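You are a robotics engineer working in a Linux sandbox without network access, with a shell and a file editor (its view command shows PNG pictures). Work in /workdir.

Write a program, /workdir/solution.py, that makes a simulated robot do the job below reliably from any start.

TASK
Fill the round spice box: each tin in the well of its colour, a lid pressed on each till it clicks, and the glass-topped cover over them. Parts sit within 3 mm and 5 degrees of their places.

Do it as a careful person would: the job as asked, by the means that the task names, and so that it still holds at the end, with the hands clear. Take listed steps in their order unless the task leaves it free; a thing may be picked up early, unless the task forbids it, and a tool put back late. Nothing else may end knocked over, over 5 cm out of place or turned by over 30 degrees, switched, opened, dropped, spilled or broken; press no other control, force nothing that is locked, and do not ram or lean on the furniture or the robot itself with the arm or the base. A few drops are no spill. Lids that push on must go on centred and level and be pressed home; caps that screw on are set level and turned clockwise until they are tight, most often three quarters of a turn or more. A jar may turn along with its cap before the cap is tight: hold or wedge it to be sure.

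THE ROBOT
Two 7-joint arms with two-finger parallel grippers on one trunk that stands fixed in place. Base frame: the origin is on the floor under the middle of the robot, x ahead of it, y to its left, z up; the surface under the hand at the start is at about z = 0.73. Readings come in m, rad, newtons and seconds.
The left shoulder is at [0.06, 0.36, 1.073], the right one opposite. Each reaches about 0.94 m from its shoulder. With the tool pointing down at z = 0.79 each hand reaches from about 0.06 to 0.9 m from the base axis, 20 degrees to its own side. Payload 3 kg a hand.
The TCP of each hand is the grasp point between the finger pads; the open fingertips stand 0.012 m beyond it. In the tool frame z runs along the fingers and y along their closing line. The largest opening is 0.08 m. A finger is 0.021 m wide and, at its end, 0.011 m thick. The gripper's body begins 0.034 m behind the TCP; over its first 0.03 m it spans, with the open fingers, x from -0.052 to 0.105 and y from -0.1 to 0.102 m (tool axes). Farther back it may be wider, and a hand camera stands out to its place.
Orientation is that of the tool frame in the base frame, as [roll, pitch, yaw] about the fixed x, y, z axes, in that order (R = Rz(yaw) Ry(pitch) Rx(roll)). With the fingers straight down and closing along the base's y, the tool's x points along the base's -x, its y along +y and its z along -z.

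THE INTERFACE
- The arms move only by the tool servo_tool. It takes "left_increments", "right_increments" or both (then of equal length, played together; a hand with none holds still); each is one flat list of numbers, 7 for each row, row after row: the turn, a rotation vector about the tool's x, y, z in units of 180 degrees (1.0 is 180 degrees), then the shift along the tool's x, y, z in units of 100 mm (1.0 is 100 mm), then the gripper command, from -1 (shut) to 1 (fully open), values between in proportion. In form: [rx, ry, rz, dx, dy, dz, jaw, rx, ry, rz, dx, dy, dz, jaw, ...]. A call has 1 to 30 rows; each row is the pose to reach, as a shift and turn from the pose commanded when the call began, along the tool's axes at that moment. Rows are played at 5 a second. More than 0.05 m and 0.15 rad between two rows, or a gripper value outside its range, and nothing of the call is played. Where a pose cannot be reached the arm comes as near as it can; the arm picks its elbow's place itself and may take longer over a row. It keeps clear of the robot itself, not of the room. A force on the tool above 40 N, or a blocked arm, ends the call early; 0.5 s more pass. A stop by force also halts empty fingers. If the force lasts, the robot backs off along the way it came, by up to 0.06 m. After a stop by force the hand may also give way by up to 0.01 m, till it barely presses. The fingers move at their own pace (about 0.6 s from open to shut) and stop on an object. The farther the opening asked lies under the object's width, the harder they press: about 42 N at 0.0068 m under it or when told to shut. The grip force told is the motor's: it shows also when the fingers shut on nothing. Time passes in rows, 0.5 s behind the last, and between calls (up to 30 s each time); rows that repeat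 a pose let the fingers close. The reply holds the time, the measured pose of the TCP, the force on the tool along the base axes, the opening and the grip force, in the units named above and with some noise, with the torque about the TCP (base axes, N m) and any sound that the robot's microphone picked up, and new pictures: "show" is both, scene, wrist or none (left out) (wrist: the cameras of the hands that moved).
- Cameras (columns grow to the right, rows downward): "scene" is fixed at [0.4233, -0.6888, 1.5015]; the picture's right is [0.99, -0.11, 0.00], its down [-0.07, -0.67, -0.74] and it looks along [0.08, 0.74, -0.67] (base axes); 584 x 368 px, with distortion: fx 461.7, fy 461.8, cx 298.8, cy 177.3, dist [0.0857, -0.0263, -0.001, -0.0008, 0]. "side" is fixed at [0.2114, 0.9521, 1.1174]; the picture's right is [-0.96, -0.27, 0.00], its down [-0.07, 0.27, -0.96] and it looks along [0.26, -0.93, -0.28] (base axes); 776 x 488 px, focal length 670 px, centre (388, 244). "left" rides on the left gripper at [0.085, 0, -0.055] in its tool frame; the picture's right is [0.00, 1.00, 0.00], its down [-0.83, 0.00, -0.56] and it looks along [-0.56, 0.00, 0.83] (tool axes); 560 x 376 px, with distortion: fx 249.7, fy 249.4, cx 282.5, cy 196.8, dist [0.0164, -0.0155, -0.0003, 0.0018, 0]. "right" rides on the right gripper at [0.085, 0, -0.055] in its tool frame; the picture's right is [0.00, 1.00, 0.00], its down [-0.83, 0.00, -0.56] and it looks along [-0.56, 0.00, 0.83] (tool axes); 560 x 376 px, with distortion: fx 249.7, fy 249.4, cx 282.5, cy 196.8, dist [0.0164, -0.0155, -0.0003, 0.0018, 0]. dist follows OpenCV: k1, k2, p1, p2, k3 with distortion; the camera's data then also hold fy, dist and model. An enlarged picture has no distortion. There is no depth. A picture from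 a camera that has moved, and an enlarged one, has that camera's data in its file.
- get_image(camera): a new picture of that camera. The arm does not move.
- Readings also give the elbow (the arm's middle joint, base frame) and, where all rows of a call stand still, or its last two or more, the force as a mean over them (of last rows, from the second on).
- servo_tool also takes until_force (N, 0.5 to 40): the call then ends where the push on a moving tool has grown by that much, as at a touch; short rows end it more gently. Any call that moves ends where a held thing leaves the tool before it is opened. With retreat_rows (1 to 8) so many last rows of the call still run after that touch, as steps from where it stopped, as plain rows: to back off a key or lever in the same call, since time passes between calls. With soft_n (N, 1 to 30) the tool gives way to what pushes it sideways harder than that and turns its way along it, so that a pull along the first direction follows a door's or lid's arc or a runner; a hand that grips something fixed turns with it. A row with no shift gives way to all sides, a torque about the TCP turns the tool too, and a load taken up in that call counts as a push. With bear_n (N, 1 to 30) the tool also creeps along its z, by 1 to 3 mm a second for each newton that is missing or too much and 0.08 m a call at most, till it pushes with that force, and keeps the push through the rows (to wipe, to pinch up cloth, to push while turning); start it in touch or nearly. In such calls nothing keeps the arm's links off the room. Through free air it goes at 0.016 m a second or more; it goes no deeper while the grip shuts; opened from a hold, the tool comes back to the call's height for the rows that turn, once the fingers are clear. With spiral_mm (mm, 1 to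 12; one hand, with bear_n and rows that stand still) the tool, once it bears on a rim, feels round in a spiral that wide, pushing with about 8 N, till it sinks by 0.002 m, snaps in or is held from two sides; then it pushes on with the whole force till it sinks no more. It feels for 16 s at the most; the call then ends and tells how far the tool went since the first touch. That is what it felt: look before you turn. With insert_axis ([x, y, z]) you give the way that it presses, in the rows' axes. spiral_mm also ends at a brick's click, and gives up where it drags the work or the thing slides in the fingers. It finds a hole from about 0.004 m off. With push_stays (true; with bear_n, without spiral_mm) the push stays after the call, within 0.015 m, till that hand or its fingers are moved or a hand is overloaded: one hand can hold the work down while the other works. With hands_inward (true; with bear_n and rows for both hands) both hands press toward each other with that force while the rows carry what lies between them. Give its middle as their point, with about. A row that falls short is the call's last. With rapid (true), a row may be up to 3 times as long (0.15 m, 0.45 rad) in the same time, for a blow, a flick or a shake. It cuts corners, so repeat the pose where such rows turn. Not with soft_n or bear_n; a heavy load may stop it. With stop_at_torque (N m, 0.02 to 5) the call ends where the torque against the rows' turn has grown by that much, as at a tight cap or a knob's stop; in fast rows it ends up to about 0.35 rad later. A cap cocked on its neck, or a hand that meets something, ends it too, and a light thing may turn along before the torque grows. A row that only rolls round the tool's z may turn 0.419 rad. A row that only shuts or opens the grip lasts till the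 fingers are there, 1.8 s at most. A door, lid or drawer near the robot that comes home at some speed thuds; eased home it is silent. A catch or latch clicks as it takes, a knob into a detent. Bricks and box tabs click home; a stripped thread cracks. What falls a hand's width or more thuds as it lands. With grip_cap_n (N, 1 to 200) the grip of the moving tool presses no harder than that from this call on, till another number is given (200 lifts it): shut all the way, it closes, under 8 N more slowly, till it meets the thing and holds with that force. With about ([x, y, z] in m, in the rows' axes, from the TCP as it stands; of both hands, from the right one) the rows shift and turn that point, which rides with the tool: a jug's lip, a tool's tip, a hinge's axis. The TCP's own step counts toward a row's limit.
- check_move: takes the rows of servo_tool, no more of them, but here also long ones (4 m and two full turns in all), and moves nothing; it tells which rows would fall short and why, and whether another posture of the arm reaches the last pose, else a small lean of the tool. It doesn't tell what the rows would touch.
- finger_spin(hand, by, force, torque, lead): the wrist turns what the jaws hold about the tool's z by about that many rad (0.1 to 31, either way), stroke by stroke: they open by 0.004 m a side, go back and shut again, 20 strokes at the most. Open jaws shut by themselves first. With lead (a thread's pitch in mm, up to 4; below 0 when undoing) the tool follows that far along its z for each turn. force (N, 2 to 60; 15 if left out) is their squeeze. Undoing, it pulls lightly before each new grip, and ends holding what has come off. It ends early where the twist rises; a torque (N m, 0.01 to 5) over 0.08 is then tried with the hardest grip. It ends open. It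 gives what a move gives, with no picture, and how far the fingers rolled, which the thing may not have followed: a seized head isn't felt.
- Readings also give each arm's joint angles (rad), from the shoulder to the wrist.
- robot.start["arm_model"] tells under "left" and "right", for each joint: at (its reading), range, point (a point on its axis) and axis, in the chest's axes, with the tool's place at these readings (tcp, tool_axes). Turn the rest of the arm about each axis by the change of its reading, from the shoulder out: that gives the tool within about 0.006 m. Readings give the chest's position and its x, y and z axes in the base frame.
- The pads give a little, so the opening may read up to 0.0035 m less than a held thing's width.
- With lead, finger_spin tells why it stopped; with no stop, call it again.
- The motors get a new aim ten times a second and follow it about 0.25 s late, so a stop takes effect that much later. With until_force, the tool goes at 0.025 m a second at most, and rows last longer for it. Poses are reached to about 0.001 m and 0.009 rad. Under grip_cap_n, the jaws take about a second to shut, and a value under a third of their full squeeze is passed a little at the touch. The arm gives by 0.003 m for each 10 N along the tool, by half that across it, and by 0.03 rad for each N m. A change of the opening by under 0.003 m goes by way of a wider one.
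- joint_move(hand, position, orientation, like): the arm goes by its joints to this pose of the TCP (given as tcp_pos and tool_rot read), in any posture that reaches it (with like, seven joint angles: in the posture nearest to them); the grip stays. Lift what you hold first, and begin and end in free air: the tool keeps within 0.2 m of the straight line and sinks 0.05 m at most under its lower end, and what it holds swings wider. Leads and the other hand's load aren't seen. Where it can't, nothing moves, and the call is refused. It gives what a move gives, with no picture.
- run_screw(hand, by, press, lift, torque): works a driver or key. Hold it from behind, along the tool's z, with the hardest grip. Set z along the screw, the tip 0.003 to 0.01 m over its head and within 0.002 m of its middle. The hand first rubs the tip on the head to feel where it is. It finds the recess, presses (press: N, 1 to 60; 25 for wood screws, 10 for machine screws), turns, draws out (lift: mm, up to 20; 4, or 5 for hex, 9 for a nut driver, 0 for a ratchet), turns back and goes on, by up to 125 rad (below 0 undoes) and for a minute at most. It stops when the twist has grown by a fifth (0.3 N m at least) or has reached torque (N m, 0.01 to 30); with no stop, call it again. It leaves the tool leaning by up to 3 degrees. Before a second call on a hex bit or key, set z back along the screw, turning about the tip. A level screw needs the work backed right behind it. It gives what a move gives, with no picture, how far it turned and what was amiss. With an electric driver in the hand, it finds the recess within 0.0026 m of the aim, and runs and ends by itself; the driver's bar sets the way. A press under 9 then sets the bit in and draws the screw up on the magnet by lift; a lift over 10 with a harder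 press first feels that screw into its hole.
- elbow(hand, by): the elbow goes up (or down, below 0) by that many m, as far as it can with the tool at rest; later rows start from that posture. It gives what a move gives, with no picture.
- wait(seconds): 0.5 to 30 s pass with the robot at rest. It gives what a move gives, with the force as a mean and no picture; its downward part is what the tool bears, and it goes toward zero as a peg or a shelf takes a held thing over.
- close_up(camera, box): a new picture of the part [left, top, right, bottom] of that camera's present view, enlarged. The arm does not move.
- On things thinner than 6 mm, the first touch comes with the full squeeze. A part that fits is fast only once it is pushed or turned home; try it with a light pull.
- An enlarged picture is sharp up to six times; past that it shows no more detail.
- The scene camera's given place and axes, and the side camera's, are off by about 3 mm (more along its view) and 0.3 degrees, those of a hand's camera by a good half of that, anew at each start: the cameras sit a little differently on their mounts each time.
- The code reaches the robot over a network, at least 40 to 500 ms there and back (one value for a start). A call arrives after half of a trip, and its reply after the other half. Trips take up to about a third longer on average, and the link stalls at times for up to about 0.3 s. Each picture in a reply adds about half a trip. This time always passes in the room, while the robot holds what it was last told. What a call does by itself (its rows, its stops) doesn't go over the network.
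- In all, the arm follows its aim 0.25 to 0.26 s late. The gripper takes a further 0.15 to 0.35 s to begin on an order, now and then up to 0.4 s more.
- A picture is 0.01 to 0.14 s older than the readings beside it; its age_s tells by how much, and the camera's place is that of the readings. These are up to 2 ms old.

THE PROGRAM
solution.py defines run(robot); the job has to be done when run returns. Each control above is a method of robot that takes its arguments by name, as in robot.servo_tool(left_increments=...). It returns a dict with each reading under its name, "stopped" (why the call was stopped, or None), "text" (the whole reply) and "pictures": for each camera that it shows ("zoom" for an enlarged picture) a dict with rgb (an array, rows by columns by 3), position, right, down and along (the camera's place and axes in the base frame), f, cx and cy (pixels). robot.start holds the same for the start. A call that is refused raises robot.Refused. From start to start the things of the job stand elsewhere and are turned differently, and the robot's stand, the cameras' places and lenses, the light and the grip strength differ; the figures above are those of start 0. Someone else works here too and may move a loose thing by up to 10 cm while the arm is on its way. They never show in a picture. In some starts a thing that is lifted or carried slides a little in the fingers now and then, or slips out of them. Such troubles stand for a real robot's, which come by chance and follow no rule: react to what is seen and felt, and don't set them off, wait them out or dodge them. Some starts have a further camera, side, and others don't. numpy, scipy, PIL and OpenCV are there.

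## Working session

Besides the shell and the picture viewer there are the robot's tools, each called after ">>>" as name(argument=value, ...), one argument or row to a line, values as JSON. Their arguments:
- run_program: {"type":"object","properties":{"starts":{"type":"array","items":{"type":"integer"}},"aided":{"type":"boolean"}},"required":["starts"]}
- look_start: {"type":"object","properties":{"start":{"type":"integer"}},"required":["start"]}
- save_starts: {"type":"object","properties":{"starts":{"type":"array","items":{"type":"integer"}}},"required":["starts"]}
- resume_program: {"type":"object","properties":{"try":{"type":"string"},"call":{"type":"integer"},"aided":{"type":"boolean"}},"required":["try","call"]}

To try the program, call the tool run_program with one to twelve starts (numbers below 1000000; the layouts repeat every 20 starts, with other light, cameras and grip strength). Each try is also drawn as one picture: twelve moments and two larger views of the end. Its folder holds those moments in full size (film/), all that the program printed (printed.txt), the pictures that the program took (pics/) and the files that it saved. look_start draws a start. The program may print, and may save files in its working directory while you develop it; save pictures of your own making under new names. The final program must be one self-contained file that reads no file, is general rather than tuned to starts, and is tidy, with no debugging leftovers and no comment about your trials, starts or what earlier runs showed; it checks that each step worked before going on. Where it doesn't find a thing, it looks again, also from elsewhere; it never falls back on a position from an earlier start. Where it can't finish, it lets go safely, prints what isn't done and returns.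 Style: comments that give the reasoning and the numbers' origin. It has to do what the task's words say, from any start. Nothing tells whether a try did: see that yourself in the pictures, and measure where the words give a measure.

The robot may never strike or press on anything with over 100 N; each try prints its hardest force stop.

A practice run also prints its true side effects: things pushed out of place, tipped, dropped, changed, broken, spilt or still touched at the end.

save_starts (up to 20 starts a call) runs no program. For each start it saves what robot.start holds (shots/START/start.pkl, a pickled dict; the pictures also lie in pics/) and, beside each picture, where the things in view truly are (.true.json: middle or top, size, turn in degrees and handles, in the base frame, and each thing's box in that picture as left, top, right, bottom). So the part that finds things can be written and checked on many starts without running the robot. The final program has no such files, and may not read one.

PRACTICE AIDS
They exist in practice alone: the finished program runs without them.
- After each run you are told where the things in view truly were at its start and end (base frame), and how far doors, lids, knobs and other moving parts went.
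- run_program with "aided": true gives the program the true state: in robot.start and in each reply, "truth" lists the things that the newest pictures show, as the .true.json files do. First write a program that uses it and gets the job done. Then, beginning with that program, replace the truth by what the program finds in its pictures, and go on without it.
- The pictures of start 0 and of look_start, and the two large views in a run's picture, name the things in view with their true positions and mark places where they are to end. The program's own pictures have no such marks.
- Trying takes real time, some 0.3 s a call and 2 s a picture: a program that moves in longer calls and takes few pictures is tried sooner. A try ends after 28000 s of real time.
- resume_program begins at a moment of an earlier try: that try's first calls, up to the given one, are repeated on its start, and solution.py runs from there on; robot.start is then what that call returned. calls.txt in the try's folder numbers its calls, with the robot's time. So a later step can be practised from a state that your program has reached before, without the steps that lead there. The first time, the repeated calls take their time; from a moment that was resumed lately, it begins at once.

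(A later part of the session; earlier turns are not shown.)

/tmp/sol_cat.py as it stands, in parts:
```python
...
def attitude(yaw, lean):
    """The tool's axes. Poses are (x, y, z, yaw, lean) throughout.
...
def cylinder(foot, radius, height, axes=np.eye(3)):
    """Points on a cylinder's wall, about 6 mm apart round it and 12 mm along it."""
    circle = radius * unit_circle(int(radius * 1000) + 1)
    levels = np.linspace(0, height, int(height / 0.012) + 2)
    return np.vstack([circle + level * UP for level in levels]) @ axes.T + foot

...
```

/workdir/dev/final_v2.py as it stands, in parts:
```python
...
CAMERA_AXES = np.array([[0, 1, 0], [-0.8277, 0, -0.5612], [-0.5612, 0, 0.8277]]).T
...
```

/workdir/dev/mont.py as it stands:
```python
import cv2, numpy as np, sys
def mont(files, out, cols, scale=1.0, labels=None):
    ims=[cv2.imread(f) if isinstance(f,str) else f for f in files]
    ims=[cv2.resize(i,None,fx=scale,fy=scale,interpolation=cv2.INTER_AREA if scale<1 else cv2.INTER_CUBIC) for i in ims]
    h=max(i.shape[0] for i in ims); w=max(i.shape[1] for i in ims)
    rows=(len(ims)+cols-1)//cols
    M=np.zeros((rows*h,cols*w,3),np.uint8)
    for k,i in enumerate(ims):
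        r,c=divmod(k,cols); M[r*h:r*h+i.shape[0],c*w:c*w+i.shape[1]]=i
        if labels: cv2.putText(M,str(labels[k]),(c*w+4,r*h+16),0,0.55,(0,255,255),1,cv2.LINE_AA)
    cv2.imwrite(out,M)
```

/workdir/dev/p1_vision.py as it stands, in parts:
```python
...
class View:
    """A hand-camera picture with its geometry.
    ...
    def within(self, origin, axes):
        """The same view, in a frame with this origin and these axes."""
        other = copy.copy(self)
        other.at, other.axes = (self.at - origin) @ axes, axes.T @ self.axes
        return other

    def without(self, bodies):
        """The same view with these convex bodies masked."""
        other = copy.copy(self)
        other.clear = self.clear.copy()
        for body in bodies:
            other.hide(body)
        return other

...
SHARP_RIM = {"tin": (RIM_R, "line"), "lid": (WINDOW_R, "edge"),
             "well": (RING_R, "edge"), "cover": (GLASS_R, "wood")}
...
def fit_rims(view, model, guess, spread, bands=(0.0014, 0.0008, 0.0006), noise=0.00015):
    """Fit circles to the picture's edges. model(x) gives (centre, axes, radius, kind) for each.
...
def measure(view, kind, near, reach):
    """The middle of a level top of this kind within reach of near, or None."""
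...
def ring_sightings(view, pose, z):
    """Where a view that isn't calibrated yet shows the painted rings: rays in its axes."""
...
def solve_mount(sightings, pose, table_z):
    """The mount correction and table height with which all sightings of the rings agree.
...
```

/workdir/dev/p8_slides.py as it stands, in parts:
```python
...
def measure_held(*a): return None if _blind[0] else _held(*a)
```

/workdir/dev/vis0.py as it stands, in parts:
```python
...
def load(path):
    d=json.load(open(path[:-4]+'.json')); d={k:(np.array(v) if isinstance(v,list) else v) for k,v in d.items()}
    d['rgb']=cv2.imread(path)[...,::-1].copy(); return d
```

>>> run_program(
  starts=[160,161,162,163,164,165,166,167,168,169],
  aided=false,
)

```text
start 160: the program ran to its end; ended at 1255 s after 573 calls; force stops 0; side effects: sp lid5 is still touched; picture: runs/025_start160/film.png
truly, at the start (base frame, m): round spice block middle [0.453, 0.077, 0.745], turned -86.0 degrees; green cardamom tin middle [0.443, 0.251, 0.752], turned -119.0 degrees; red cloves tin middle [0.712, 0.349, 0.752], turned -90.0 degrees; yellow ginger tin middle [0.378, 0.341, 0.752], turned -121.0 degrees; blue cinnamon tin middle [0.539, 0.274, 0.752], turned -157.0 degrees; white pepper tin middle [0.353, 0.245, 0.752], turned 54.0 degrees; purple fennel tin middle [0.455, 0.328, 0.752], turned -72.0 degrees; black nutmeg tin middle [0.539, 0.359, 0.752], turned 20.0 degrees; glass-topped cover middle [0.429, -0.168, 0.768], turned -94.0 degrees; window lid middle [0.635, 0.27, 0.736], turned 105.0 degrees; window lid middle [0.623, 0.18, 0.736], turned 126.0 degrees; window lid middle [0.635, 0.365, 0.736], turned -9.0 degrees; window lid middle [0.641, 0.016, 0.736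], turned 103.0 degrees; window lid middle [0.613, -0.062, 0.736], turned 96.0 degrees; window lid middle [0.752, -0.254, 0.736], turned -86.0 degrees; window lid middle [0.669, -0.213, 0.736], turned 12.0 degrees
truly, at the end (base frame, m): round spice block middle [0.453, 0.077, 0.745], turned -86.0 degrees; green cardamom tin middle [0.452, 0.077, 0.764], turned -120.0 degrees; red cloves tin middle [0.458, 0.01, 0.764], turned -30.0 degrees; yellow ginger tin middle [0.358, -0.518, 1.003], turned -116.0 degrees; blue cinnamon tin middle [0.508, 0.115, 0.764], turned -156.0 degrees; white pepper tin middle [0.448, 0.144, 0.764], turned 84.0 degrees; purple fennel tin middle [0.391, 0.107, 0.764], turned -102.0 degrees; black nutmeg tin middle [0.396, 0.039, 0.764], turned 20.0 degrees; glass-topped cover middle [0.429, -0.168, 0.768], turned -94.0 degrees; window lid middle [0.448, 0.144, 0.784], turned 75.0 degrees; window lid middle [0.508, 0.115, 0.784], turned 106.0 degrees; window lid middle [0.452, 0.077, 0.784], turned -36.0 degrees; window lid middle [0.391, 0.107, 0.784], turned 73.0 degrees; window lid middle [0.358, -0.518, 1.023], turned 103.0 degrees; window lid middle [0.752, -0.254, 0.736], turned -86.0 degrees; window lid middle [0.669, -0.213, 0.736], turned 12.0 degrees
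Looking again: a tin is no longer where it was seen
Looking again: the yellow tin is no longer where it was
Not seen: tin
Not seen: tin
Not seen: tin
Looking again: a lid couldn't be stood down
Not seen: tin
Not seen: tin
Not seen: lid, tin
Looking again: a lid couldn't be stood down
Not seen: tin
Not seen: tin
Not seen: tin
Looking again: a lid couldn't be stood down
Not seen: lid, tin
Not seen: tin
Not seen: tin
Looking again: a lid couldn't be stood down
Not done: the yellow tin, the lid of the black tin, the lid of the red tin, the lid of the yellow tin, the cover

start 161: the program ran to its end; ended at 587 s after 352 calls; force stops 0; side effects: none; picture: runs/025_start161/film.png
truly, at the start (base frame, m): round spice block middle [0.465, -0.014, 0.745], turned -94.0 degrees; green cardamom tin middle [0.456, 0.15, 0.752], turned -125.0 degrees; red cloves tin middle [0.61, 0.242, 0.752], turned 26.0 degrees; yellow ginger tin middle [0.364, 0.264, 0.752], turned -171.0 degrees; blue cinnamon tin middle [0.532, 0.153, 0.752], turned -75.0 degrees; white pepper tin middle [0.358, 0.186, 0.752], turned -53.0 degrees; purple fennel tin middle [0.453, 0.241, 0.752], turned -66.0 degrees; black nutmeg tin middle [0.532, 0.261, 0.752], turned 52.0 degrees; glass-topped cover middle [0.433, -0.287, 0.768], turned -113.0 degrees; window lid middle [0.616, 0.145, 0.736], turned -98.0 degrees; window lid middle [0.645, 0.07, 0.736], turned 168.0 degrees; window lid middle [0.652, -0.011, 0.736], turned 77.0 degrees; window lid middle [0.636, -0.101, 0.736], turned 79.0 degrees; window lid middle [0.626, -0.181, 0.736], turned 95.0 degrees; window lid middle [0.621, -0.257, 0.736], turned 99.0 degrees; window lid middle [0.642, -0.337, 0.736],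 turned 40.0 degrees
truly, at the end (base frame, m): round spice block middle [0.465, -0.014, 0.745], turned -94.0 degrees; green cardamom tin middle [0.465, -0.013, 0.764], turned -126.0 degrees; red cloves tin middle [0.46, -0.082, 0.764], turned 77.0 degrees; yellow ginger tin middle [0.522, -0.052, 0.764], turned 124.0 degrees; blue cinnamon tin middle [0.527, 0.015, 0.764], turned -75.0 degrees; white pepper tin middle [0.471, 0.053, 0.764], turned -52.0 degrees; purple fennel tin middle [0.41, 0.024, 0.764], turned -105.0 degrees; black nutmeg tin middle [0.405, -0.044, 0.764], turned 52.0 degrees; glass-topped cover middle [0.465, -0.015, 0.79], turned -113.0 degrees; window lid middle [0.465, -0.013, 0.784], turned -73.0 degrees; window lid middle [0.471, 0.053, 0.784], turned -162.0 degrees; window lid middle [0.41, 0.024, 0.784], turned 47.0 degrees; window lid middle [0.527, 0.015, 0.784], turned 49.0 degrees; window lid middle [0.405, -0.044, 0.784], turned 101.0 degrees; window lid middle [0.522, -0.052, 0.784], turned 59.0 degrees; window lid middle [0.46, -0.082, 0.784], turned 65.0 degrees
Looking again: the tin slipped out of the left hand
Looking again: the tin slipped out of the left hand

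start 162: the program ran to its end; ended at 642 s after 322 calls; force stops 0; side effects: none; picture: runs/025_start162/film.png
truly, at the start (base frame, m): round spice block middle [0.451, 0.079, 0.745], turned -93.0 degrees; green cardamom tin middle [0.458, 0.245, 0.752], turned -120.0 degrees; red cloves tin middle [0.73, 0.364, 0.752], turned 63.0 degrees; yellow ginger tin middle [0.361, 0.35, 0.752], turned -131.0 degrees; blue cinnamon tin middle [0.544, 0.24, 0.752], turned -74.0 degrees; white pepper tin middle [0.377, 0.256, 0.752], turned -88.0 degrees; purple fennel tin middle [0.459, 0.331, 0.752], turned 169.0 degrees; black nutmeg tin middle [0.572, 0.313, 0.752], turned 102.0 degrees; glass-topped cover middle [0.469, -0.157, 0.768], turned -89.0 degrees; window lid middle [0.626, 0.239, 0.736], turned 75.0 degrees; window lid middle [0.618, 0.16, 0.736], turned 104.0 degrees; window lid middle [0.621, 0.078, 0.736], turned 89.0 degrees; window lid middle [0.63, 0.007, 0.736], turned 90.0 degrees; window lid middle [0.626, -0.082, 0.736], turned 92.0 degrees; window lid middle [0.628, -0.204, 0.736], turned 97.0 degrees; window lid middle [0.733, -0.229, 0.736], turned 136.0 degrees
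truly, at the end (base frame, m): round spice block middle [0.451, 0.079, 0.745], turned -93.0 degrees; green cardamom tin middle [0.451, 0.078, 0.764], turned -118.0 degrees; red cloves tin middle [0.447, 0.01, 0.764], turned 123.0 degrees; yellow ginger tin middle [0.507, 0.041, 0.764], turned -161.0 degrees; blue cinnamon tin middle [0.511, 0.109, 0.764], turned -74.0 degrees; white pepper tin middle [0.455, 0.147, 0.764], turned -88.0 degrees; purple fennel tin middle [0.394, 0.117, 0.764], turned 134.0 degrees; black nutmeg tin middle [0.39, 0.048, 0.764], turned 99.0 degrees; glass-topped cover middle [0.451, 0.078, 0.79], turned -88.0 degrees; window lid middle [0.451, 0.078, 0.784], turned 100.0 degrees; window lid middle [0.455, 0.147, 0.784], turned 139.0 degrees; window lid middle [0.394, 0.117, 0.784], turned 88.0 degrees; window lid middle [0.511, 0.109, 0.784], turned 49.0 degrees; window lid middle [0.39, 0.048, 0.784], turned 111.0 degrees; window lid middle [0.507, 0.041, 0.784], turned 76.0 degrees; window lid middle [0.447, 0.01, 0.784], turned 41.0 degrees
Looking again: the tin slipped out of the left hand

start 163: the program ran to its end; ended at 556 s after 317 calls; force stops 0; side effects: none; picture: runs/025_start163/film.png
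truly, at the start (base frame, m): round spice block middle [0.388, 0.035, 0.745], turned -84.0 degrees; green cardamom tin middle [0.407, 0.236, 0.752], turned -116.0 degrees; red cloves tin middle [0.644, 0.274, 0.752], turned -10.0 degrees; yellow ginger tin middle [0.319, 0.289, 0.752], turned -113.0 degrees; blue cinnamon tin middle [0.493, 0.197, 0.752], turned -87.0 degrees; white pepper tin middle [0.309, 0.199, 0.752], turned -65.0 degrees; purple fennel tin middle [0.403, 0.308, 0.752], turned -89.0 degrees; black nutmeg tin middle [0.518, 0.275, 0.752], turned -65.0 degrees; glass-topped cover middle [0.402, -0.223, 0.768], turned -86.0 degrees; window lid middle [0.585, 0.193, 0.736], turned 102.0 degrees; window lid middle [0.556, 0.111, 0.736], turned 88.0 degrees; window lid middle [0.587, 0.041, 0.736], turned 93.0 degrees; window lid middle [0.555, -0.034, 0.736], turned 100.0 degrees; window lid middle [0.581, -0.299, 0.736], turned -116.0 degrees; window lid middle [0.576, -0.143, 0.736], turned 95.0 degrees; window lid middle [0.685, -0.284, 0.736], turned 48.0 degrees
truly, at the end (base frame, m): round spice block middle [0.388, 0.035, 0.745], turned -84.0 degrees; green cardamom tin middle [0.388, 0.035, 0.764], turned -116.0 degrees; red cloves tin middle [0.394, -0.033, 0.764], turned 50.0 degrees; yellow ginger tin middle [0.449, 0.007, 0.764], turned -137.0 degrees; blue cinnamon tin middle [0.443, 0.075, 0.764], turned -87.0 degrees; white pepper tin middle [0.381, 0.103, 0.764], turned -65.0 degrees; purple fennel tin middle [0.326, 0.063, 0.764], turned -119.0 degrees; black nutmeg tin middle [0.332, -0.005, 0.764], turned -65.0 degrees; glass-topped cover middle [0.387, 0.036, 0.79], turned -86.0 degrees; window lid middle [0.388, 0.035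, 0.784], turned 78.0 degrees; window lid middle [0.381, 0.103, 0.784], turned 139.0 degrees; window lid middle [0.443, 0.075, 0.784], turned 73.0 degrees; window lid middle [0.326, 0.063, 0.784], turned 120.0 degrees; window lid middle [0.394, -0.033, 0.784], turned -72.0 degrees; window lid middle [0.449, 0.007, 0.784], turned 74.0 degrees; window lid middle [0.332, -0.005, 0.784], turned 8.0 degrees
Looking again: a cover is no longer where it was seen

start 164: the program ran to its end; ended at 522 s after 294 calls; force stops 0; side effects: none; picture: runs/025_start164/film.png
truly, at the start (base frame, m): round spice block middle [0.405, -0.029, 0.745], turned -92.0 degrees; green cardamom tin middle [0.513, 0.132, 0.752], turned -9.0 degrees; red cloves tin middle [0.569, 0.228, 0.752], turned -108.0 degrees; yellow ginger tin middle [0.277, 0.222, 0.752], turned -153.0 degrees; blue cinnamon tin middle [0.652, 0.252, 0.752], turned -140.0 degrees; white pepper tin middle [0.373, 0.143, 0.752], turned 51.0 degrees; purple fennel tin middle [0.37, 0.231, 0.752], turned -74.0 degrees; black nutmeg tin middle [0.448, 0.233, 0.752], turned -71.0 degrees; glass-topped cover middle [0.392, -0.271, 0.768], turned -89.0 degrees; window lid middle [0.601, 0.139, 0.736], turned 88.0 degrees; window lid middle [0.565, 0.06, 0.736], turned 76.0 degrees; window lid middle [0.575, -0.021, 0.736], turned 96.0 degrees; window lid middle [0.573, -0.104, 0.736], turned 83.0 degrees; window lid middle [0.59, -0.18, 0.736], turned 83.0 degrees; window lid middle [0.578, -0.261, 0.736], turned 71.0 degrees; window lid middle [0.581, -0.37, 0.736], turned 151.0 degrees
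truly, at the end (base frame, m): round spice block middle [0.405, -0.03, 0.745], turned -92.0 degrees; green cardamom tin middle [0.405, -0.031, 0.764], turned -8.0 degrees; red cloves tin middle [0.402, -0.098, 0.764], turned -73.0 degrees; yellow ginger tin middle [0.462, -0.066, 0.764], turned 167.0 degrees; blue cinnamon tin middle [0.464, 0.002, 0.764], turned -139.0 degrees; white pepper tin middle [0.408, 0.037, 0.764], turned 51.0 degrees; purple fennel tin middle [0.347, 0.005, 0.764], turned -114.0 degrees; black nutmeg tin middle [0.345, -0.061, 0.764], turned -71.0 degrees; glass-topped cover middle [0.404, -0.03, 0.79], turned -89.0 degrees; window lid middle [0.405, -0.031, 0.784], turned 113.0 degrees; window lid middle [0.408, 0.037, 0.784], turned 41.0 degrees; window lid middle [0.347, 0.005, 0.784], turned 121.0 degrees; window lid middle [0.464, 0.002, 0.784], turned 98.0 degrees; window lid middle [0.345, -0.061, 0.784], turned 113.0 degrees; window lid middle [0.462, -0.066, 0.784], turned 36.0 degrees; window lid middle [0.402, -0.098, 0.784], turned -179.0 degrees

start 165: the program ran to its end; ended at 619 s after 314 calls; force stops 0; side effects: none; picture: runs/025_start165/film.png
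truly, at the start (base frame, m): round spice block middle [0.502, 0.04, 0.745], turned -87.0 degrees; green cardamom tin middle [0.502, 0.197, 0.752], turned -109.0 degrees; red cloves tin middle [0.811, 0.253, 0.752], turned 10.0 degrees; yellow ginger tin middle [0.424, 0.309, 0.752], turned 114.0 degrees; blue cinnamon tin middle [0.601, 0.199, 0.752], turned -88.0 degrees; white pepper tin middle [0.422, 0.231, 0.752], turned 146.0 degrees; purple fennel tin middle [0.514, 0.284, 0.752], turned -96.0 degrees; black nutmeg tin middle [0.662, 0.295, 0.752], turned -62.0 degrees; glass-topped cover middle [0.479, -0.216, 0.768], turned 172.0 degrees; window lid middle [0.682, 0.192, 0.736], turned 96.0 degrees; window lid middle [0.661, 0.109, 0.736], turned 82.0 degrees; window lid middle [0.658, 0.034, 0.736], turned 95.0 degrees; window lid middle [0.673, -0.062, 0.736], turned 91.0 degrees; window lid middle [0.662, -0.146, 0.736], turned -125.0 degrees; window lid middle [0.824, -0.261, 0.736], turned 172.0 degrees; window lid middle [0.664, -0.292, 0.736], turned 120.0 degrees
truly, at the end (base frame, m): round spice block middle [0.502, 0.04, 0.745], turned -87.0 degrees; green cardamom tin middle [0.501, 0.04, 0.764], turned -107.0 degrees; red cloves tin middle [0.506, -0.028, 0.764], turned -5.0 degrees; yellow ginger tin middle [0.562, 0.009, 0.764], turned 109.0 degrees; blue cinnamon tin middle [0.559, 0.077, 0.764], turned -88.0 degrees; white pepper tin middle [0.498, 0.108, 0.764], turned 146.0 degrees; purple fennel tin middle [0.441, 0.07, 0.764], turned -132.0 degrees; black nutmeg tin middle [0.445, 0.002, 0.764], turned -62.0 degrees; glass-topped cover middle [0.502, 0.039, 0.79], turned 172.0 degrees; window lid middle [0.501, 0.04, 0.784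], turned 71.0 degrees; window lid middle [0.498, 0.108, 0.784], turned 87.0 degrees; window lid middle [0.559, 0.077, 0.784], turned 71.0 degrees; window lid middle [0.441, 0.07, 0.784], turned 121.0 degrees; window lid middle [0.562, 0.009, 0.784], turned -156.0 degrees; window lid middle [0.445, 0.002, 0.784], turned -178.0 degrees; window lid middle [0.506, -0.028, 0.784], turned 155.0 degrees

start 166: the program ran to its end; ended at 668 s after 355 calls; force stops 0; side effects: none; picture: runs/025_start166/film.png
truly, at the start (base frame, m): round spice block middle [0.4, -0.026, 0.745], turned -92.0 degrees; green cardamom tin middle [0.64, 0.24, 0.752], turned -169.0 degrees; red cloves tin middle [0.568, 0.237, 0.752], turned -111.0 degrees; yellow ginger tin middle [0.308, 0.217, 0.752], turned -94.0 degrees; blue cinnamon tin middle [0.496, 0.134, 0.752], turned 32.0 degrees; white pepper tin middle [0.337, 0.132, 0.752], turned 112.0 degrees; purple fennel tin middle [0.393, 0.238, 0.752], turned -69.0 degrees; black nutmeg tin middle [0.479, 0.228, 0.752], turned -47.0 degrees; glass-topped cover middle [0.371, -0.267, 0.768], turned -95.0 degrees; window lid middle [0.58, 0.139, 0.736], turned 84.0 degrees; window lid middle [0.58, 0.069, 0.736], turned 90.0 degrees; window lid middle [0.591, 0.002, 0.736], turned 2.0 degrees; window lid middle [0.571, -0.072, 0.736], turned 3.0 degrees; window lid middle [0.586, -0.176, 0.736], turned -115.0 degrees; window lid middle [0.592, -0.281, 0.736], turned 88.0 degrees; window lid middle [0.556, -0.359, 0.736], turned -179.0 degrees
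truly, at the end (base frame, m): round spice block middle [0.4, -0.026, 0.745], turned -92.0 degrees; green cardamom tin middle [0.401, -0.026, 0.764], turned -168.0 degrees; red cloves tin middle [0.399, -0.094, 0.764], turned -75.0 degrees; yellow ginger tin middle [0.458, -0.062, 0.764], turned -104.0 degrees; blue cinnamon tin middle [0.46, 0.007, 0.764], turned 33.0 degrees; white pepper tin middle [0.403, 0.043, 0.764], turned 113.0 degrees; purple fennel tin middle [0.342, 0.011, 0.764], turned -103.0 degrees; black nutmeg tin middle [0.341, -0.058, 0.764], turned -45.0 degrees; glass-topped cover middle [0.4, -0.026, 0.79], turned -95.0 degrees; window lid middle [0.401, -0.026, 0.784], turned 101.0 degrees; window lid middle [0.403, 0.043, 0.784], turned 90.0 degrees; window lid middle [0.342, 0.011, 0.784], turned 2.0 degrees; window lid middle [0.46, 0.007, 0.784], turned 3.0 degrees; window lid middle [0.341, -0.058, 0.784], turned -145.0 degrees; window lid middle [0.458, -0.062, 0.784], turned 46.0 degrees; window lid middle [0.399, -0.094, 0.784], turned -149.0 degrees
Looking again: the lid slipped out of the left hand
Looking again: the fingers didn't close on a lid

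start 167: the program ran to its end; ended at 534 s after 320 calls; force stops 0; side effects: none; picture: runs/025_start167/film.png
truly, at the start (base frame, m): round spice block middle [0.41, -0.02, 0.745], turned -90.0 degrees; green cardamom tin middle [0.56, 0.233, 0.752], turned -151.0 degrees; red cloves tin middle [0.661, 0.213, 0.752], turned 126.0 degrees; yellow ginger tin middle [0.309, 0.21, 0.752], turned 66.0 degrees; blue cinnamon tin middle [0.42, 0.164, 0.752], turned -70.0 degrees; white pepper tin middle [0.323, 0.129, 0.752], turned -24.0 degrees; purple fennel tin middle [0.391, 0.249, 0.752], turned 29.0 degrees; black nutmeg tin middle [0.469, 0.249, 0.752], turned -22.0 degrees; glass-topped cover middle [0.388, -0.271, 0.768], turned -91.0 degrees; window lid middle [0.516, 0.142, 0.736], turned -178.0 degrees; window lid middle [0.575, 0.023, 0.736], turned 169.0 degrees; window lid middle [0.58, -0.163, 0.736], turned 88.0 degrees; window lid middle [0.584, -0.073, 0.736], turned 139.0 degrees; window lid middle [0.658, -0.315, 0.736], turned 104.0 degrees; window lid middle [0.57, -0.241, 0.736], turned 82.0 degrees; window lid middle [0.574, -0.319, 0.736], turned 82.0 degrees
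truly, at the end (base frame, m): round spice block middle [0.41, -0.02, 0.745], turned -90.0 degrees; green cardamom tin middle [0.41, -0.02, 0.764], turned -152.0 degrees; red cloves tin middle [0.41, -0.088, 0.764], turned -154.0 degrees; yellow ginger tin middle [0.468, -0.054, 0.764], turned 60.0 degrees; blue cinnamon tin middle [0.469, 0.015, 0.764], turned -70.0 degrees; white pepper tin middle [0.409, 0.048, 0.764], turned -24.0 degrees; purple fennel tin middle [0.351, 0.015, 0.764], turned -6.0 degrees; black nutmeg tin middle [0.35, -0.054, 0.764], turned -22.0 degrees; glass-topped cover middle [0.409, -0.019, 0.79], turned -91.0 degrees; window lid middle [0.41, -0.02, 0.784], turned -167.0 degrees; window lid middle [0.409, 0.048, 0.784], turned 78.0 degrees; window lid middle [0.351, 0.015, 0.784], turned 113.0 degrees; window lid middle [0.469, 0.015, 0.784], turned 149.0 degrees; window lid middle [0.35, -0.054, 0.784], turned 74.0 degrees; window lid middle [0.468, -0.054, 0.784], turned 51.0 degrees; window lid middle [0.41, -0.088, 0.784], turned 50.0 degrees
Looking again: the hand touched something beside a lid

start 168: the program ran to its end; ended at 498 s after 290 calls; force stops 0; side effects: none; picture: runs/025_start168/film.png
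truly, at the start (base frame, m): round spice block middle [0.56, -0.054, 0.745], turned -89.0 degrees; green cardamom tin middle [0.684, 0.206, 0.752], turned 177.0 degrees; red cloves tin middle [0.76, 0.201, 0.752], turned 51.0 degrees; yellow ginger tin middle [0.453, 0.206, 0.752], turned -154.0 degrees; blue cinnamon tin middle [0.637, 0.1, 0.752], turned -90.0 degrees; white pepper tin middle [0.417, 0.105, 0.752], turned -9.0 degrees; purple fennel tin middle [0.608, 0.215, 0.752], turned 168.0 degrees; black nutmeg tin middle [0.534, 0.112, 0.752], turned -147.0 degrees; glass-topped cover middle [0.554, -0.29, 0.768], turned -93.0 degrees; window lid middle [0.724, 0.123, 0.736], turned -89.0 degrees; window lid middle [0.742, 0.031, 0.736], turned 96.0 degrees; window lid middle [0.73, -0.056, 0.736], turned 84.0 degrees; window lid middle [0.71, -0.132, 0.736], turned 86.0 degrees; window lid middle [0.733, -0.23, 0.736], turned 118.0 degrees; window lid middle [0.719, -0.374, 0.736], turned -120.0 degrees; window lid middle [0.847, -0.357, 0.736], turned 164.0 degrees
truly, at the end (base frame, m): round spice block middle [0.56, -0.054, 0.745], turned -89.0 degrees; green cardamom tin middle [0.56, -0.053, 0.764], turned 177.0 degrees; red cloves tin middle [0.562, -0.121, 0.764], turned 87.0 degrees; yellow ginger tin middle [0.621, -0.086, 0.764], turned 171.0 degrees; blue cinnamon tin middle [0.619, -0.019, 0.764], turned -90.0 degrees; white pepper tin middle [0.56, 0.014, 0.764], turned -8.0 degrees; purple fennel tin middle [0.501, -0.021, 0.764], turned 133.0 degrees; black nutmeg tin middle [0.502, -0.089, 0.764], turned -147.0 degrees; glass-topped cover middle [0.561, -0.054, 0.79], turned -93.0 degrees; window lid middle [0.56, -0.053, 0.784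], turned -119.0 degrees; window lid middle [0.56, 0.014, 0.784], turned 7.0 degrees; window lid middle [0.619, -0.019, 0.784], turned 70.0 degrees; window lid middle [0.501, -0.021, 0.784], turned 110.0 degrees; window lid middle [0.621, -0.086, 0.784], turned 88.0 degrees; window lid middle [0.562, -0.121, 0.784], turned -150.0 degrees; window lid middle [0.502, -0.089, 0.784], turned 118.0 degrees

start 169: the program ran to its end; ended at 583 s after 318 calls; force stops 0; side effects: none; picture: runs/025_start169/film.png
truly, at the start (base frame, m): round spice block middle [0.51, 0.08, 0.745], turned -90.0 degrees; green cardamom tin middle [0.442, 0.255, 0.752], turned -94.0 degrees; red cloves tin middle [0.663, 0.329, 0.752], turned -107.0 degrees; yellow ginger tin middle [0.414, 0.319, 0.752], turned -90.0 degrees; blue cinnamon tin middle [0.613, 0.258, 0.752], turned -3.0 degrees; white pepper tin middle [0.682, 0.249, 0.752], turned -85.0 degrees; purple fennel tin middle [0.5, 0.323, 0.752], turned -103.0 degrees; black nutmeg tin middle [0.587, 0.328, 0.752], turned -63.0 degrees; glass-topped cover middle [0.524, -0.175, 0.768], turned -86.0 degrees; window lid middle [0.792, 0.325, 0.736], turned -18.0 degrees; window lid middle [0.667, 0.173, 0.736], turned 87.0 degrees; window lid middle [0.684, 0.104, 0.736], turned 88.0 degrees; window lid middle [0.673, 0.018, 0.736], turned 82.0 degrees; window lid middle [0.688, -0.066, 0.736], turned 87.0 degrees; window lid middle [0.696, -0.14, 0.736], turned 97.0 degrees; window lid middle [0.706, -0.25, 0.736], turned -160.0 degrees
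truly, at the end (base frame, m): round spice block middle [0.51, 0.079, 0.745], turned -90.0 degrees; green cardamom tin middle [0.51, 0.079, 0.764], turned -94.0 degrees; red cloves tin middle [0.509, 0.011, 0.764], turned -62.0 degrees; yellow ginger tin middle [0.569, 0.046, 0.764], turned -126.0 degrees; blue cinnamon tin middle [0.569, 0.114, 0.764], turned -3.0 degrees; white pepper tin middle [0.511, 0.147, 0.764], turned -88.0 degrees; purple fennel tin middle [0.452, 0.113, 0.764], turned -137.0 degrees; black nutmeg tin middle [0.451, 0.046, 0.764], turned -63.0 degrees; glass-topped cover middle [0.509, 0.079, 0.79], turned -86.0 degrees; window lid middle [0.51, 0.079, 0.784], turned -17.0 degrees; window lid middle [0.511, 0.147, 0.784], turned 62.0 degrees; window lid middle [0.569, 0.114, 0.784], turned 118.0 degrees; window lid middle [0.452, 0.113, 0.784], turned 98.0 degrees; window lid middle [0.569, 0.046, 0.784], turned 77.0 degrees; window lid middle [0.451, 0.046, 0.784], turned -178.0 degrees; window lid middle [0.509, 0.011, 0.784], turned -130.0 degrees
Looking again: a tin is no longer where it was seen
```

```bash
cd /workdir && for s in 160 166 167; do mkdir -p dev/keep$s; cp -r runs/025_start$s/pics runs/025_start$s/calls.txt dev/keep$s/; done; cat > dev/poses.py <<'EOF'
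import json,sys,glob,numpy as np
sys.path.insert(0,'/workdir/dev')
import final_v2 as S
from PIL import Image
from scipy.spatial.transform import Rotation
def pic(d,n):
    j=json.load(open(f'{d}/pics/{n}.json')); j['rgb']=np.array(Image.open(f'{d}/pics/{n}.png').convert('RGB')); return j
def names(d): return [p.split('/')[-1][:-4] for p in sorted(glob.glob(d+'/pics/*.png'))]
def pose(d,n):
    j=json.load(open(f'{d}/pics/{n}.json'))
    A=Rotation.from_matrix(np.column_stack([j['right'],j['down'],j['along']])).as_matrix()@S.CAMERA_AXES.T
    at=np.array(j['position'])-A@S.CAMERA_AT
    return np.round(at,4),np.round(np.degrees([np.arctan2(-A[0,1],A[1,1]),-np.arcsin(A[2,0]),np.arcsin(A[2,1])]),1)
if __name__=='__main__':
    d=sys.argv[1]; N=names(d)
    # last few zooms before each later survey
    for i in range(30,len(N)-1):
        if 'zoom' in N[i] and 'zoom' not in N[i+1]:
            print('--')
            for n in N[i-int(sys.argv[2]):i+1]: print(n,*pose(d,n))
EOF
python3 dev/poses.py dev/keep160 5 | head -24
```

```text
--
293_zoom [ 0.6123 -0.0595  0.8257] [-0.  -0.  -0.2]
300_zoom [0.512  0.0479 0.8397] [-29.9   0.1   0. ]
305_zoom [0.5114 0.0507 0.7959] [-30.    0.   -0.9]
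307_zoom [0.5131 0.05   0.7906] [-30.1   0.1   0.1]
310_zoom [0.5111 0.0492 0.8324] [-30.   -0.1  -0.1]
314_zoom [ 0.6134 -0.0595  0.7785] [-0.1 -2.  -0.1]
--
378_right [ 0.6516 -0.3297  1.0312] [  2.2 -17.   -0. ]
381_right [ 0.5986 -0.0506  1.0332] [  2.3 -17.   -0. ]
383_right [0.4201 0.0174 1.0305] [  2.3 -17.   -0.1]
386_right [ 0.4411 -0.25    1.029 ] [  2.2 -17.   -0.1]
389_zoom [ 0.6128 -0.0586  0.7784] [-0.  -1.6  0.1]
393_zoom [ 0.6127 -0.059   0.7781] [ 0.  -1.2 -0.1]
--
456_right [ 0.6505 -0.2708  1.0299] [-19.9 -17.   -0. ]
459_right [0.6014 0.0071 1.0291] [-19.6 -17.1   0.1]
461_right [0.4232 0.0785 1.0306] [-19.6 -17.1   0.1]
463_right [ 0.4407 -0.191   1.0302] [-19.6 -17.1   0.1]
467_zoom [ 0.6119 -0.0594  0.7779] [-0.1 -0.9 -0.2]
471_zoom [ 0.6125 -0.059   0.778 ] [-0.1 -0.8  0.2]
--
534_right [ 0.6474 -0.3301  1.0294] [ -5.8 -17.2   0.1]
537_right [ 0.5985 -0.0484  1.0303] [ -5.8 -17.1  -0.1]
```

```bash
cd /workdir/dev && python3 - <<'EOF'
from poses import *
from mont import mont
d='keep160'
ns=['300_zoom','305_zoom','307_zoom','310_zoom']
mont([f'{d}/pics/{n}.png' for n in ns],'m0.png',2,0.9,ns)
# recalibrate right camera and redo the in-hand measures
N=names(d); Z=[n for n in N if 'zoom' in n][:3]
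block=np.array([0.453,0.077,np.radians(-86)%(np.pi/3)]); sight=[]
for n in Z: sight+=S.ring_sightings(S.View(pic(d,n),np.zeros(6),0.08),block,0.76)
mount,z,block,miss=S.solve_mount(sight,block,0.73); print(Z,mount*1000,z)
top,lean=np.array([0,0,0.003]),0
for n in ns:
    v=S.View(pic(d,n),mount,0.0493); w=v.within(v.tool_at,v.tool_axes)
    rims=lambda x:[(x[:3],S.attitude(0,x[3]).T,*S.SHARP_RIM['lid'])]
    x,f,s=S.fit_rims(w,rims,[*top,lean],[0.001,0.001,0.001,0.02])
    r=S.measure_held(w,'lid',top,lean)
    if r: top,lean=r
    foot=v.tool_at+v.tool_axes@(top-0.012*S.attitude(0,lean).T[:,2])
    print(n,'first',np.round(x[:3]*1000,1),round(np.degrees(x[3]),1),round(f,2),'=>',r and (np.round(r[0]*1000,1),round(np.degrees(r[1]),1)),'foot',np.round(foot,4),'above seat %.1f'%((foot[2]-z-0.048)*1000))
    if n=='300_zoom': print('tin seen',S.measure(v.without([S.cylinder(foot,0.0265,0.012)]),'tin',np.array([0.514,0.048,z+0.056]),0.008))
EOF
grep -n "" keep160/calls.txt | sed -n '255,285p' | cut -d: -f2 | tr '\n' ';'
```

```text
['018_zoom', '020_zoom', '023_zoom'] [-0.67686111  0.26653064  1.1776368  -2.55939994  1.34828115 -0.8321039 ] 0.7310313163544819
300_zoom first [-0.1 -0.4  2.8] -0.2 0.96 => (array([-0.2, -0.4,  2.8]), np.float64(-0.2)) foot [0.512  0.0475 0.8249] above seat 45.9
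tin seen [0.51283349 0.0485691  0.78703132]
305_zoom first [0.2 0.3 2.6] -4.6 0.68 => (array([-0.1,  0.3,  2.9]), np.float64(-4.6)) foot [0.5124 0.0503 0.7811] above seat 2.1
307_zoom first [ 3.  -0.3  1.6] -2.9 0.62 => (array([ 0. , -0.3, -1.2]), np.float64(-0.1)) foot [0.513  0.0497 0.7798] above seat 0.8
310_zoom first [ 0.1 -0.3 -1.2] -2.1 1.0 => (array([ 0.1, -0.3, -1.2]), np.float64(-2.1)) foot [0.5112 0.0487 0.8216] above seat 42.6
255 534.9 s servo_tool;256 537.0 s servo_tool;257 539.1 s servo_tool;258 541.5 s servo_tool;259 542.0 s close_up;260 543.8 s servo_tool;261 545.5 s servo_tool;262 547.5 s servo_tool;263 551.1 s servo_tool;264 551.5 s close_up;265 554.8 s servo_tool;266 555.2 s close_up;267 557.7 s servo_tool;268 559.2 s servo_tool;269 559.7 s close_up;270 561.5 s servo_tool;271 564.0 s servo_tool;272 567.6 s servo_tool;273 568.1 s close_up;274 570.5 s servo_tool;275 575.6 s servo_tool;276 578.8 s servo_tool;277 579.2 s get_image;278 581.4 s servo_tool;279 581.9 s get_image;280 585.1 s servo_tool;281 585.5 s get_image;282 588.1 s servo_tool;283 588.6 s get_image;284 591.6 s servo_tool;285 592.0 s get_image;
```

View /workdir/dev/m0.png

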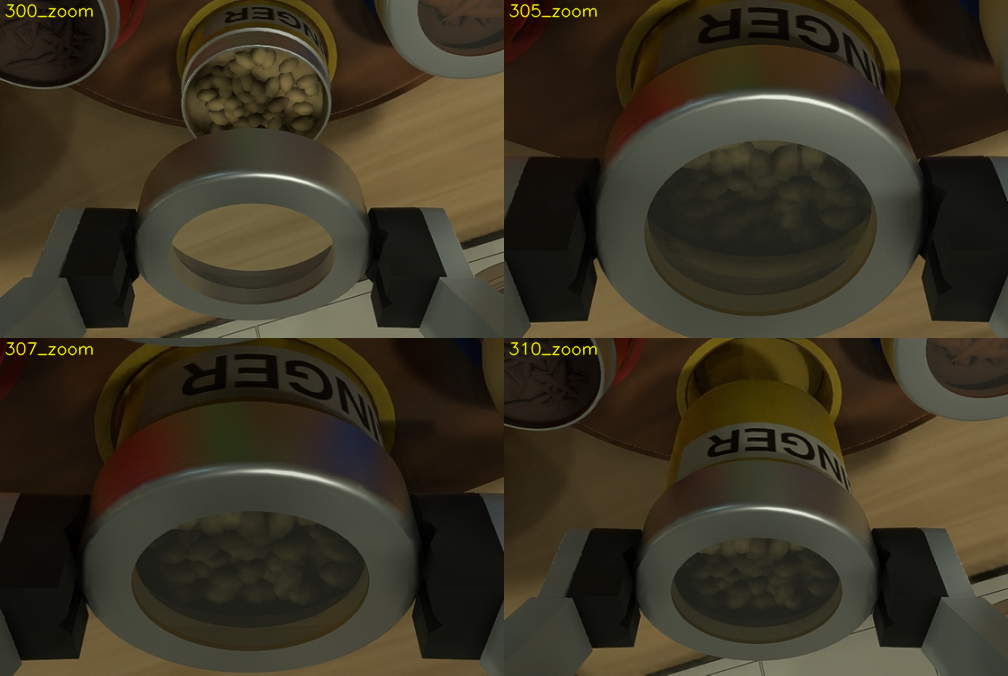

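```bash
cd /workdir/dev && python3 - <<'EOF'
import glob,pickle,collections
C=collections.Counter()
for f in sorted(glob.glob('/workdir/runs/0[12]*/log.pkl')):
    log=pickle.load(open(f,'rb'))
    if len(log[0])!=3: continue
    for n,kw,r in log:
        for l in r['text'].split('\n'):
            if l.startswith('heard'): C[n,l[:60],bool(r.get('stopped'))]+=1
for k,v in C.items(): print(v,k)
EOF
for s in 166 167; do echo == $s; python3 poses.py keep$s 1; done; grep -n "" keep167/calls.txt | cut -d: -f2 | awk '{d=$2-p; p=$2; printf "%s:%.1f:%s ", $1, d, substr($4,1,3)} END{print ""}' | tr ' ' '\n' | sed -n '158,260p' | tr '\n' ' '
```

```text
203 ('servo_tool', 'heard: snap', True)
== 166
--
192_zoom [0.4044 0.0417 0.8294] [ 0.1  0.2 -0. ]
195_zoom [0.5804 0.1409 0.8264] [-40.1  -0.1  -0. ]
--
277_zoom [0.3433 0.0143 0.845 ] [25.   0.2 -0.1]
283_zoom [ 0.5726 -0.0688  0.8237] [25.1  0.2 -0.1]
== 167
--
189_zoom [0.4084 0.0474 0.8298] [0.  0.1 0. ]
193_zoom [0.5148 0.1419 0.8254] [0.  0.1 0. ]
158:1.4:ser 159:0.1:clo 160:0.6:che 161:1.8:ser 162:0.1:clo 163:2.8:ser 164:2.0:ser 165:1.7:ser 166:2.4:ser 167:0.1:get 168:1.6:ser 169:0.1:get 170:2.8:ser 171:0.1:get 172:2.0:ser 173:0.1:get 174:2.4:ser 175:0.1:get 176:3.1:ser 177:0.0:get 178:1.7:ser 179:0.1:get 180:2.4:ser 181:2.6:ser 182:0.1:get 183:2.0:ser 184:0.1:get 185:2.4:ser 186:0.2:get 187:10.2:ser 188:0.1:che 189:3.6:ser 190:0.1:clo 191:2.8:ser 192:2.2:ser 193:1.7:ser 194:1.7:ser 195:2.3:ser 196:0.0:clo 197:1.3:ser 198:1.4:ser 199:1.6:ser 200:3.6:ser 201:1.4:ser 202:1.4:ser 203:0.1:clo 204:1.4:che 205:2.0:ser 206:0.1:clo 207:2.8:ser 208:2.2:ser 209:1.7:ser 210:1.8:ser 211:3.6:ser 212:0.1:clo 213:1.2:ser 214:1.4:ser 215:1.8:ser 216:3.4:ser 217:1.4:ser 218:1.4:ser 219:0.1:clo 220:4.4:ser 221:0.0:che 222:3.8:ser 223:0.1:clo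 224:2.9:ser 225:2.1:ser 226:1.7:ser 227:1.8:ser 228:2.0:ser 229:0.1:clo 230:1.3:ser 231:1.3:ser 232:1.8:ser 233:3.6:ser 234:1.5:ser 235:1.4:ser 236:0.0:clo 237:0.9:che 238:2.2:ser 239:0.1:clo 240:2.8:ser 241:2.2:ser 242:1.8:ser 243:1.8:ser 244:3.0:ser 245:0.1:clo 246:1.3:ser 247:1.3:ser 248:1.8:ser 249:3.0:ser 250:0.1:clo 251:3.2:ser 252:1.2:ser 253:1.4:ser 254:0.0:clo 255:0.8:che 256:2.8:ser 257:0.1:clo 258:2.8:ser 259:2.2:ser 260:1.7:ser 
```

```bash
cd /workdir/dev && python3 - <<'EOF'
from poses import *
from mont import mont
ims=[];labs=[]
for d,first in (('keep166','283_zoom'),('keep167','193_zoom')):
    N=names(d); i=N.index(first); Z=[n for n in N[i:] if 'zoom' in n]
    for n in (Z[0],Z[1],Z[2],Z[4]): print(d,n,*pose(d,n))
    ims+=[f'{d}/pics/{n}.png' for n in Z[:2]]; labs+=[d+' '+n for n in Z[:2]]
mont(ims,'m0.png',4,0.55,labs)
EOF
cut -d' ' -f1,2,4 keep166/calls.txt | awk '{d=$2-p; p=$2; printf "%s:%.1f:%s\n", $1, d, substr($3,1,3)}' | sed -n '228,242p' | tr '\n' ' '
```

```text
keep166 283_zoom [ 0.5726 -0.0688  0.8237] [25.1  0.2 -0.1]
keep166 317_zoom [0.588  0.0011 0.8246] [25.1 -0.  -0. ]
keep166 324_zoom [0.4633 0.008  0.8375] [25.  0. -0.]
keep166 335_zoom [ 0.5876 -0.1746  0.8237] [-0.  -0.1  0. ]
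keep167 193_zoom [0.5148 0.1419 0.8254] [0.  0.1 0. ]
keep167 223_zoom [0.5286 0.0937 0.824 ] [19.7 -2.9  0.1]
keep167 230_zoom [ 0.407  -0.0209  0.8371] [29.8 -2.9 -0.2]
keep167 241_zoom [0.5719 0.021  0.8276] [ 0.1 -2.7 -0.2]
228:1.9:ser 229:1.9:ser 230:3.0:ser 231:0.3:clo 232:1.5:ser 233:1.6:ser 234:1.9:ser 235:4.0:ser 236:1.7:ser 237:1.6:ser 238:0.2:clo 239:4.9:ser 240:2.5:joi 241:0.2:che 242:4.0:ser 
```

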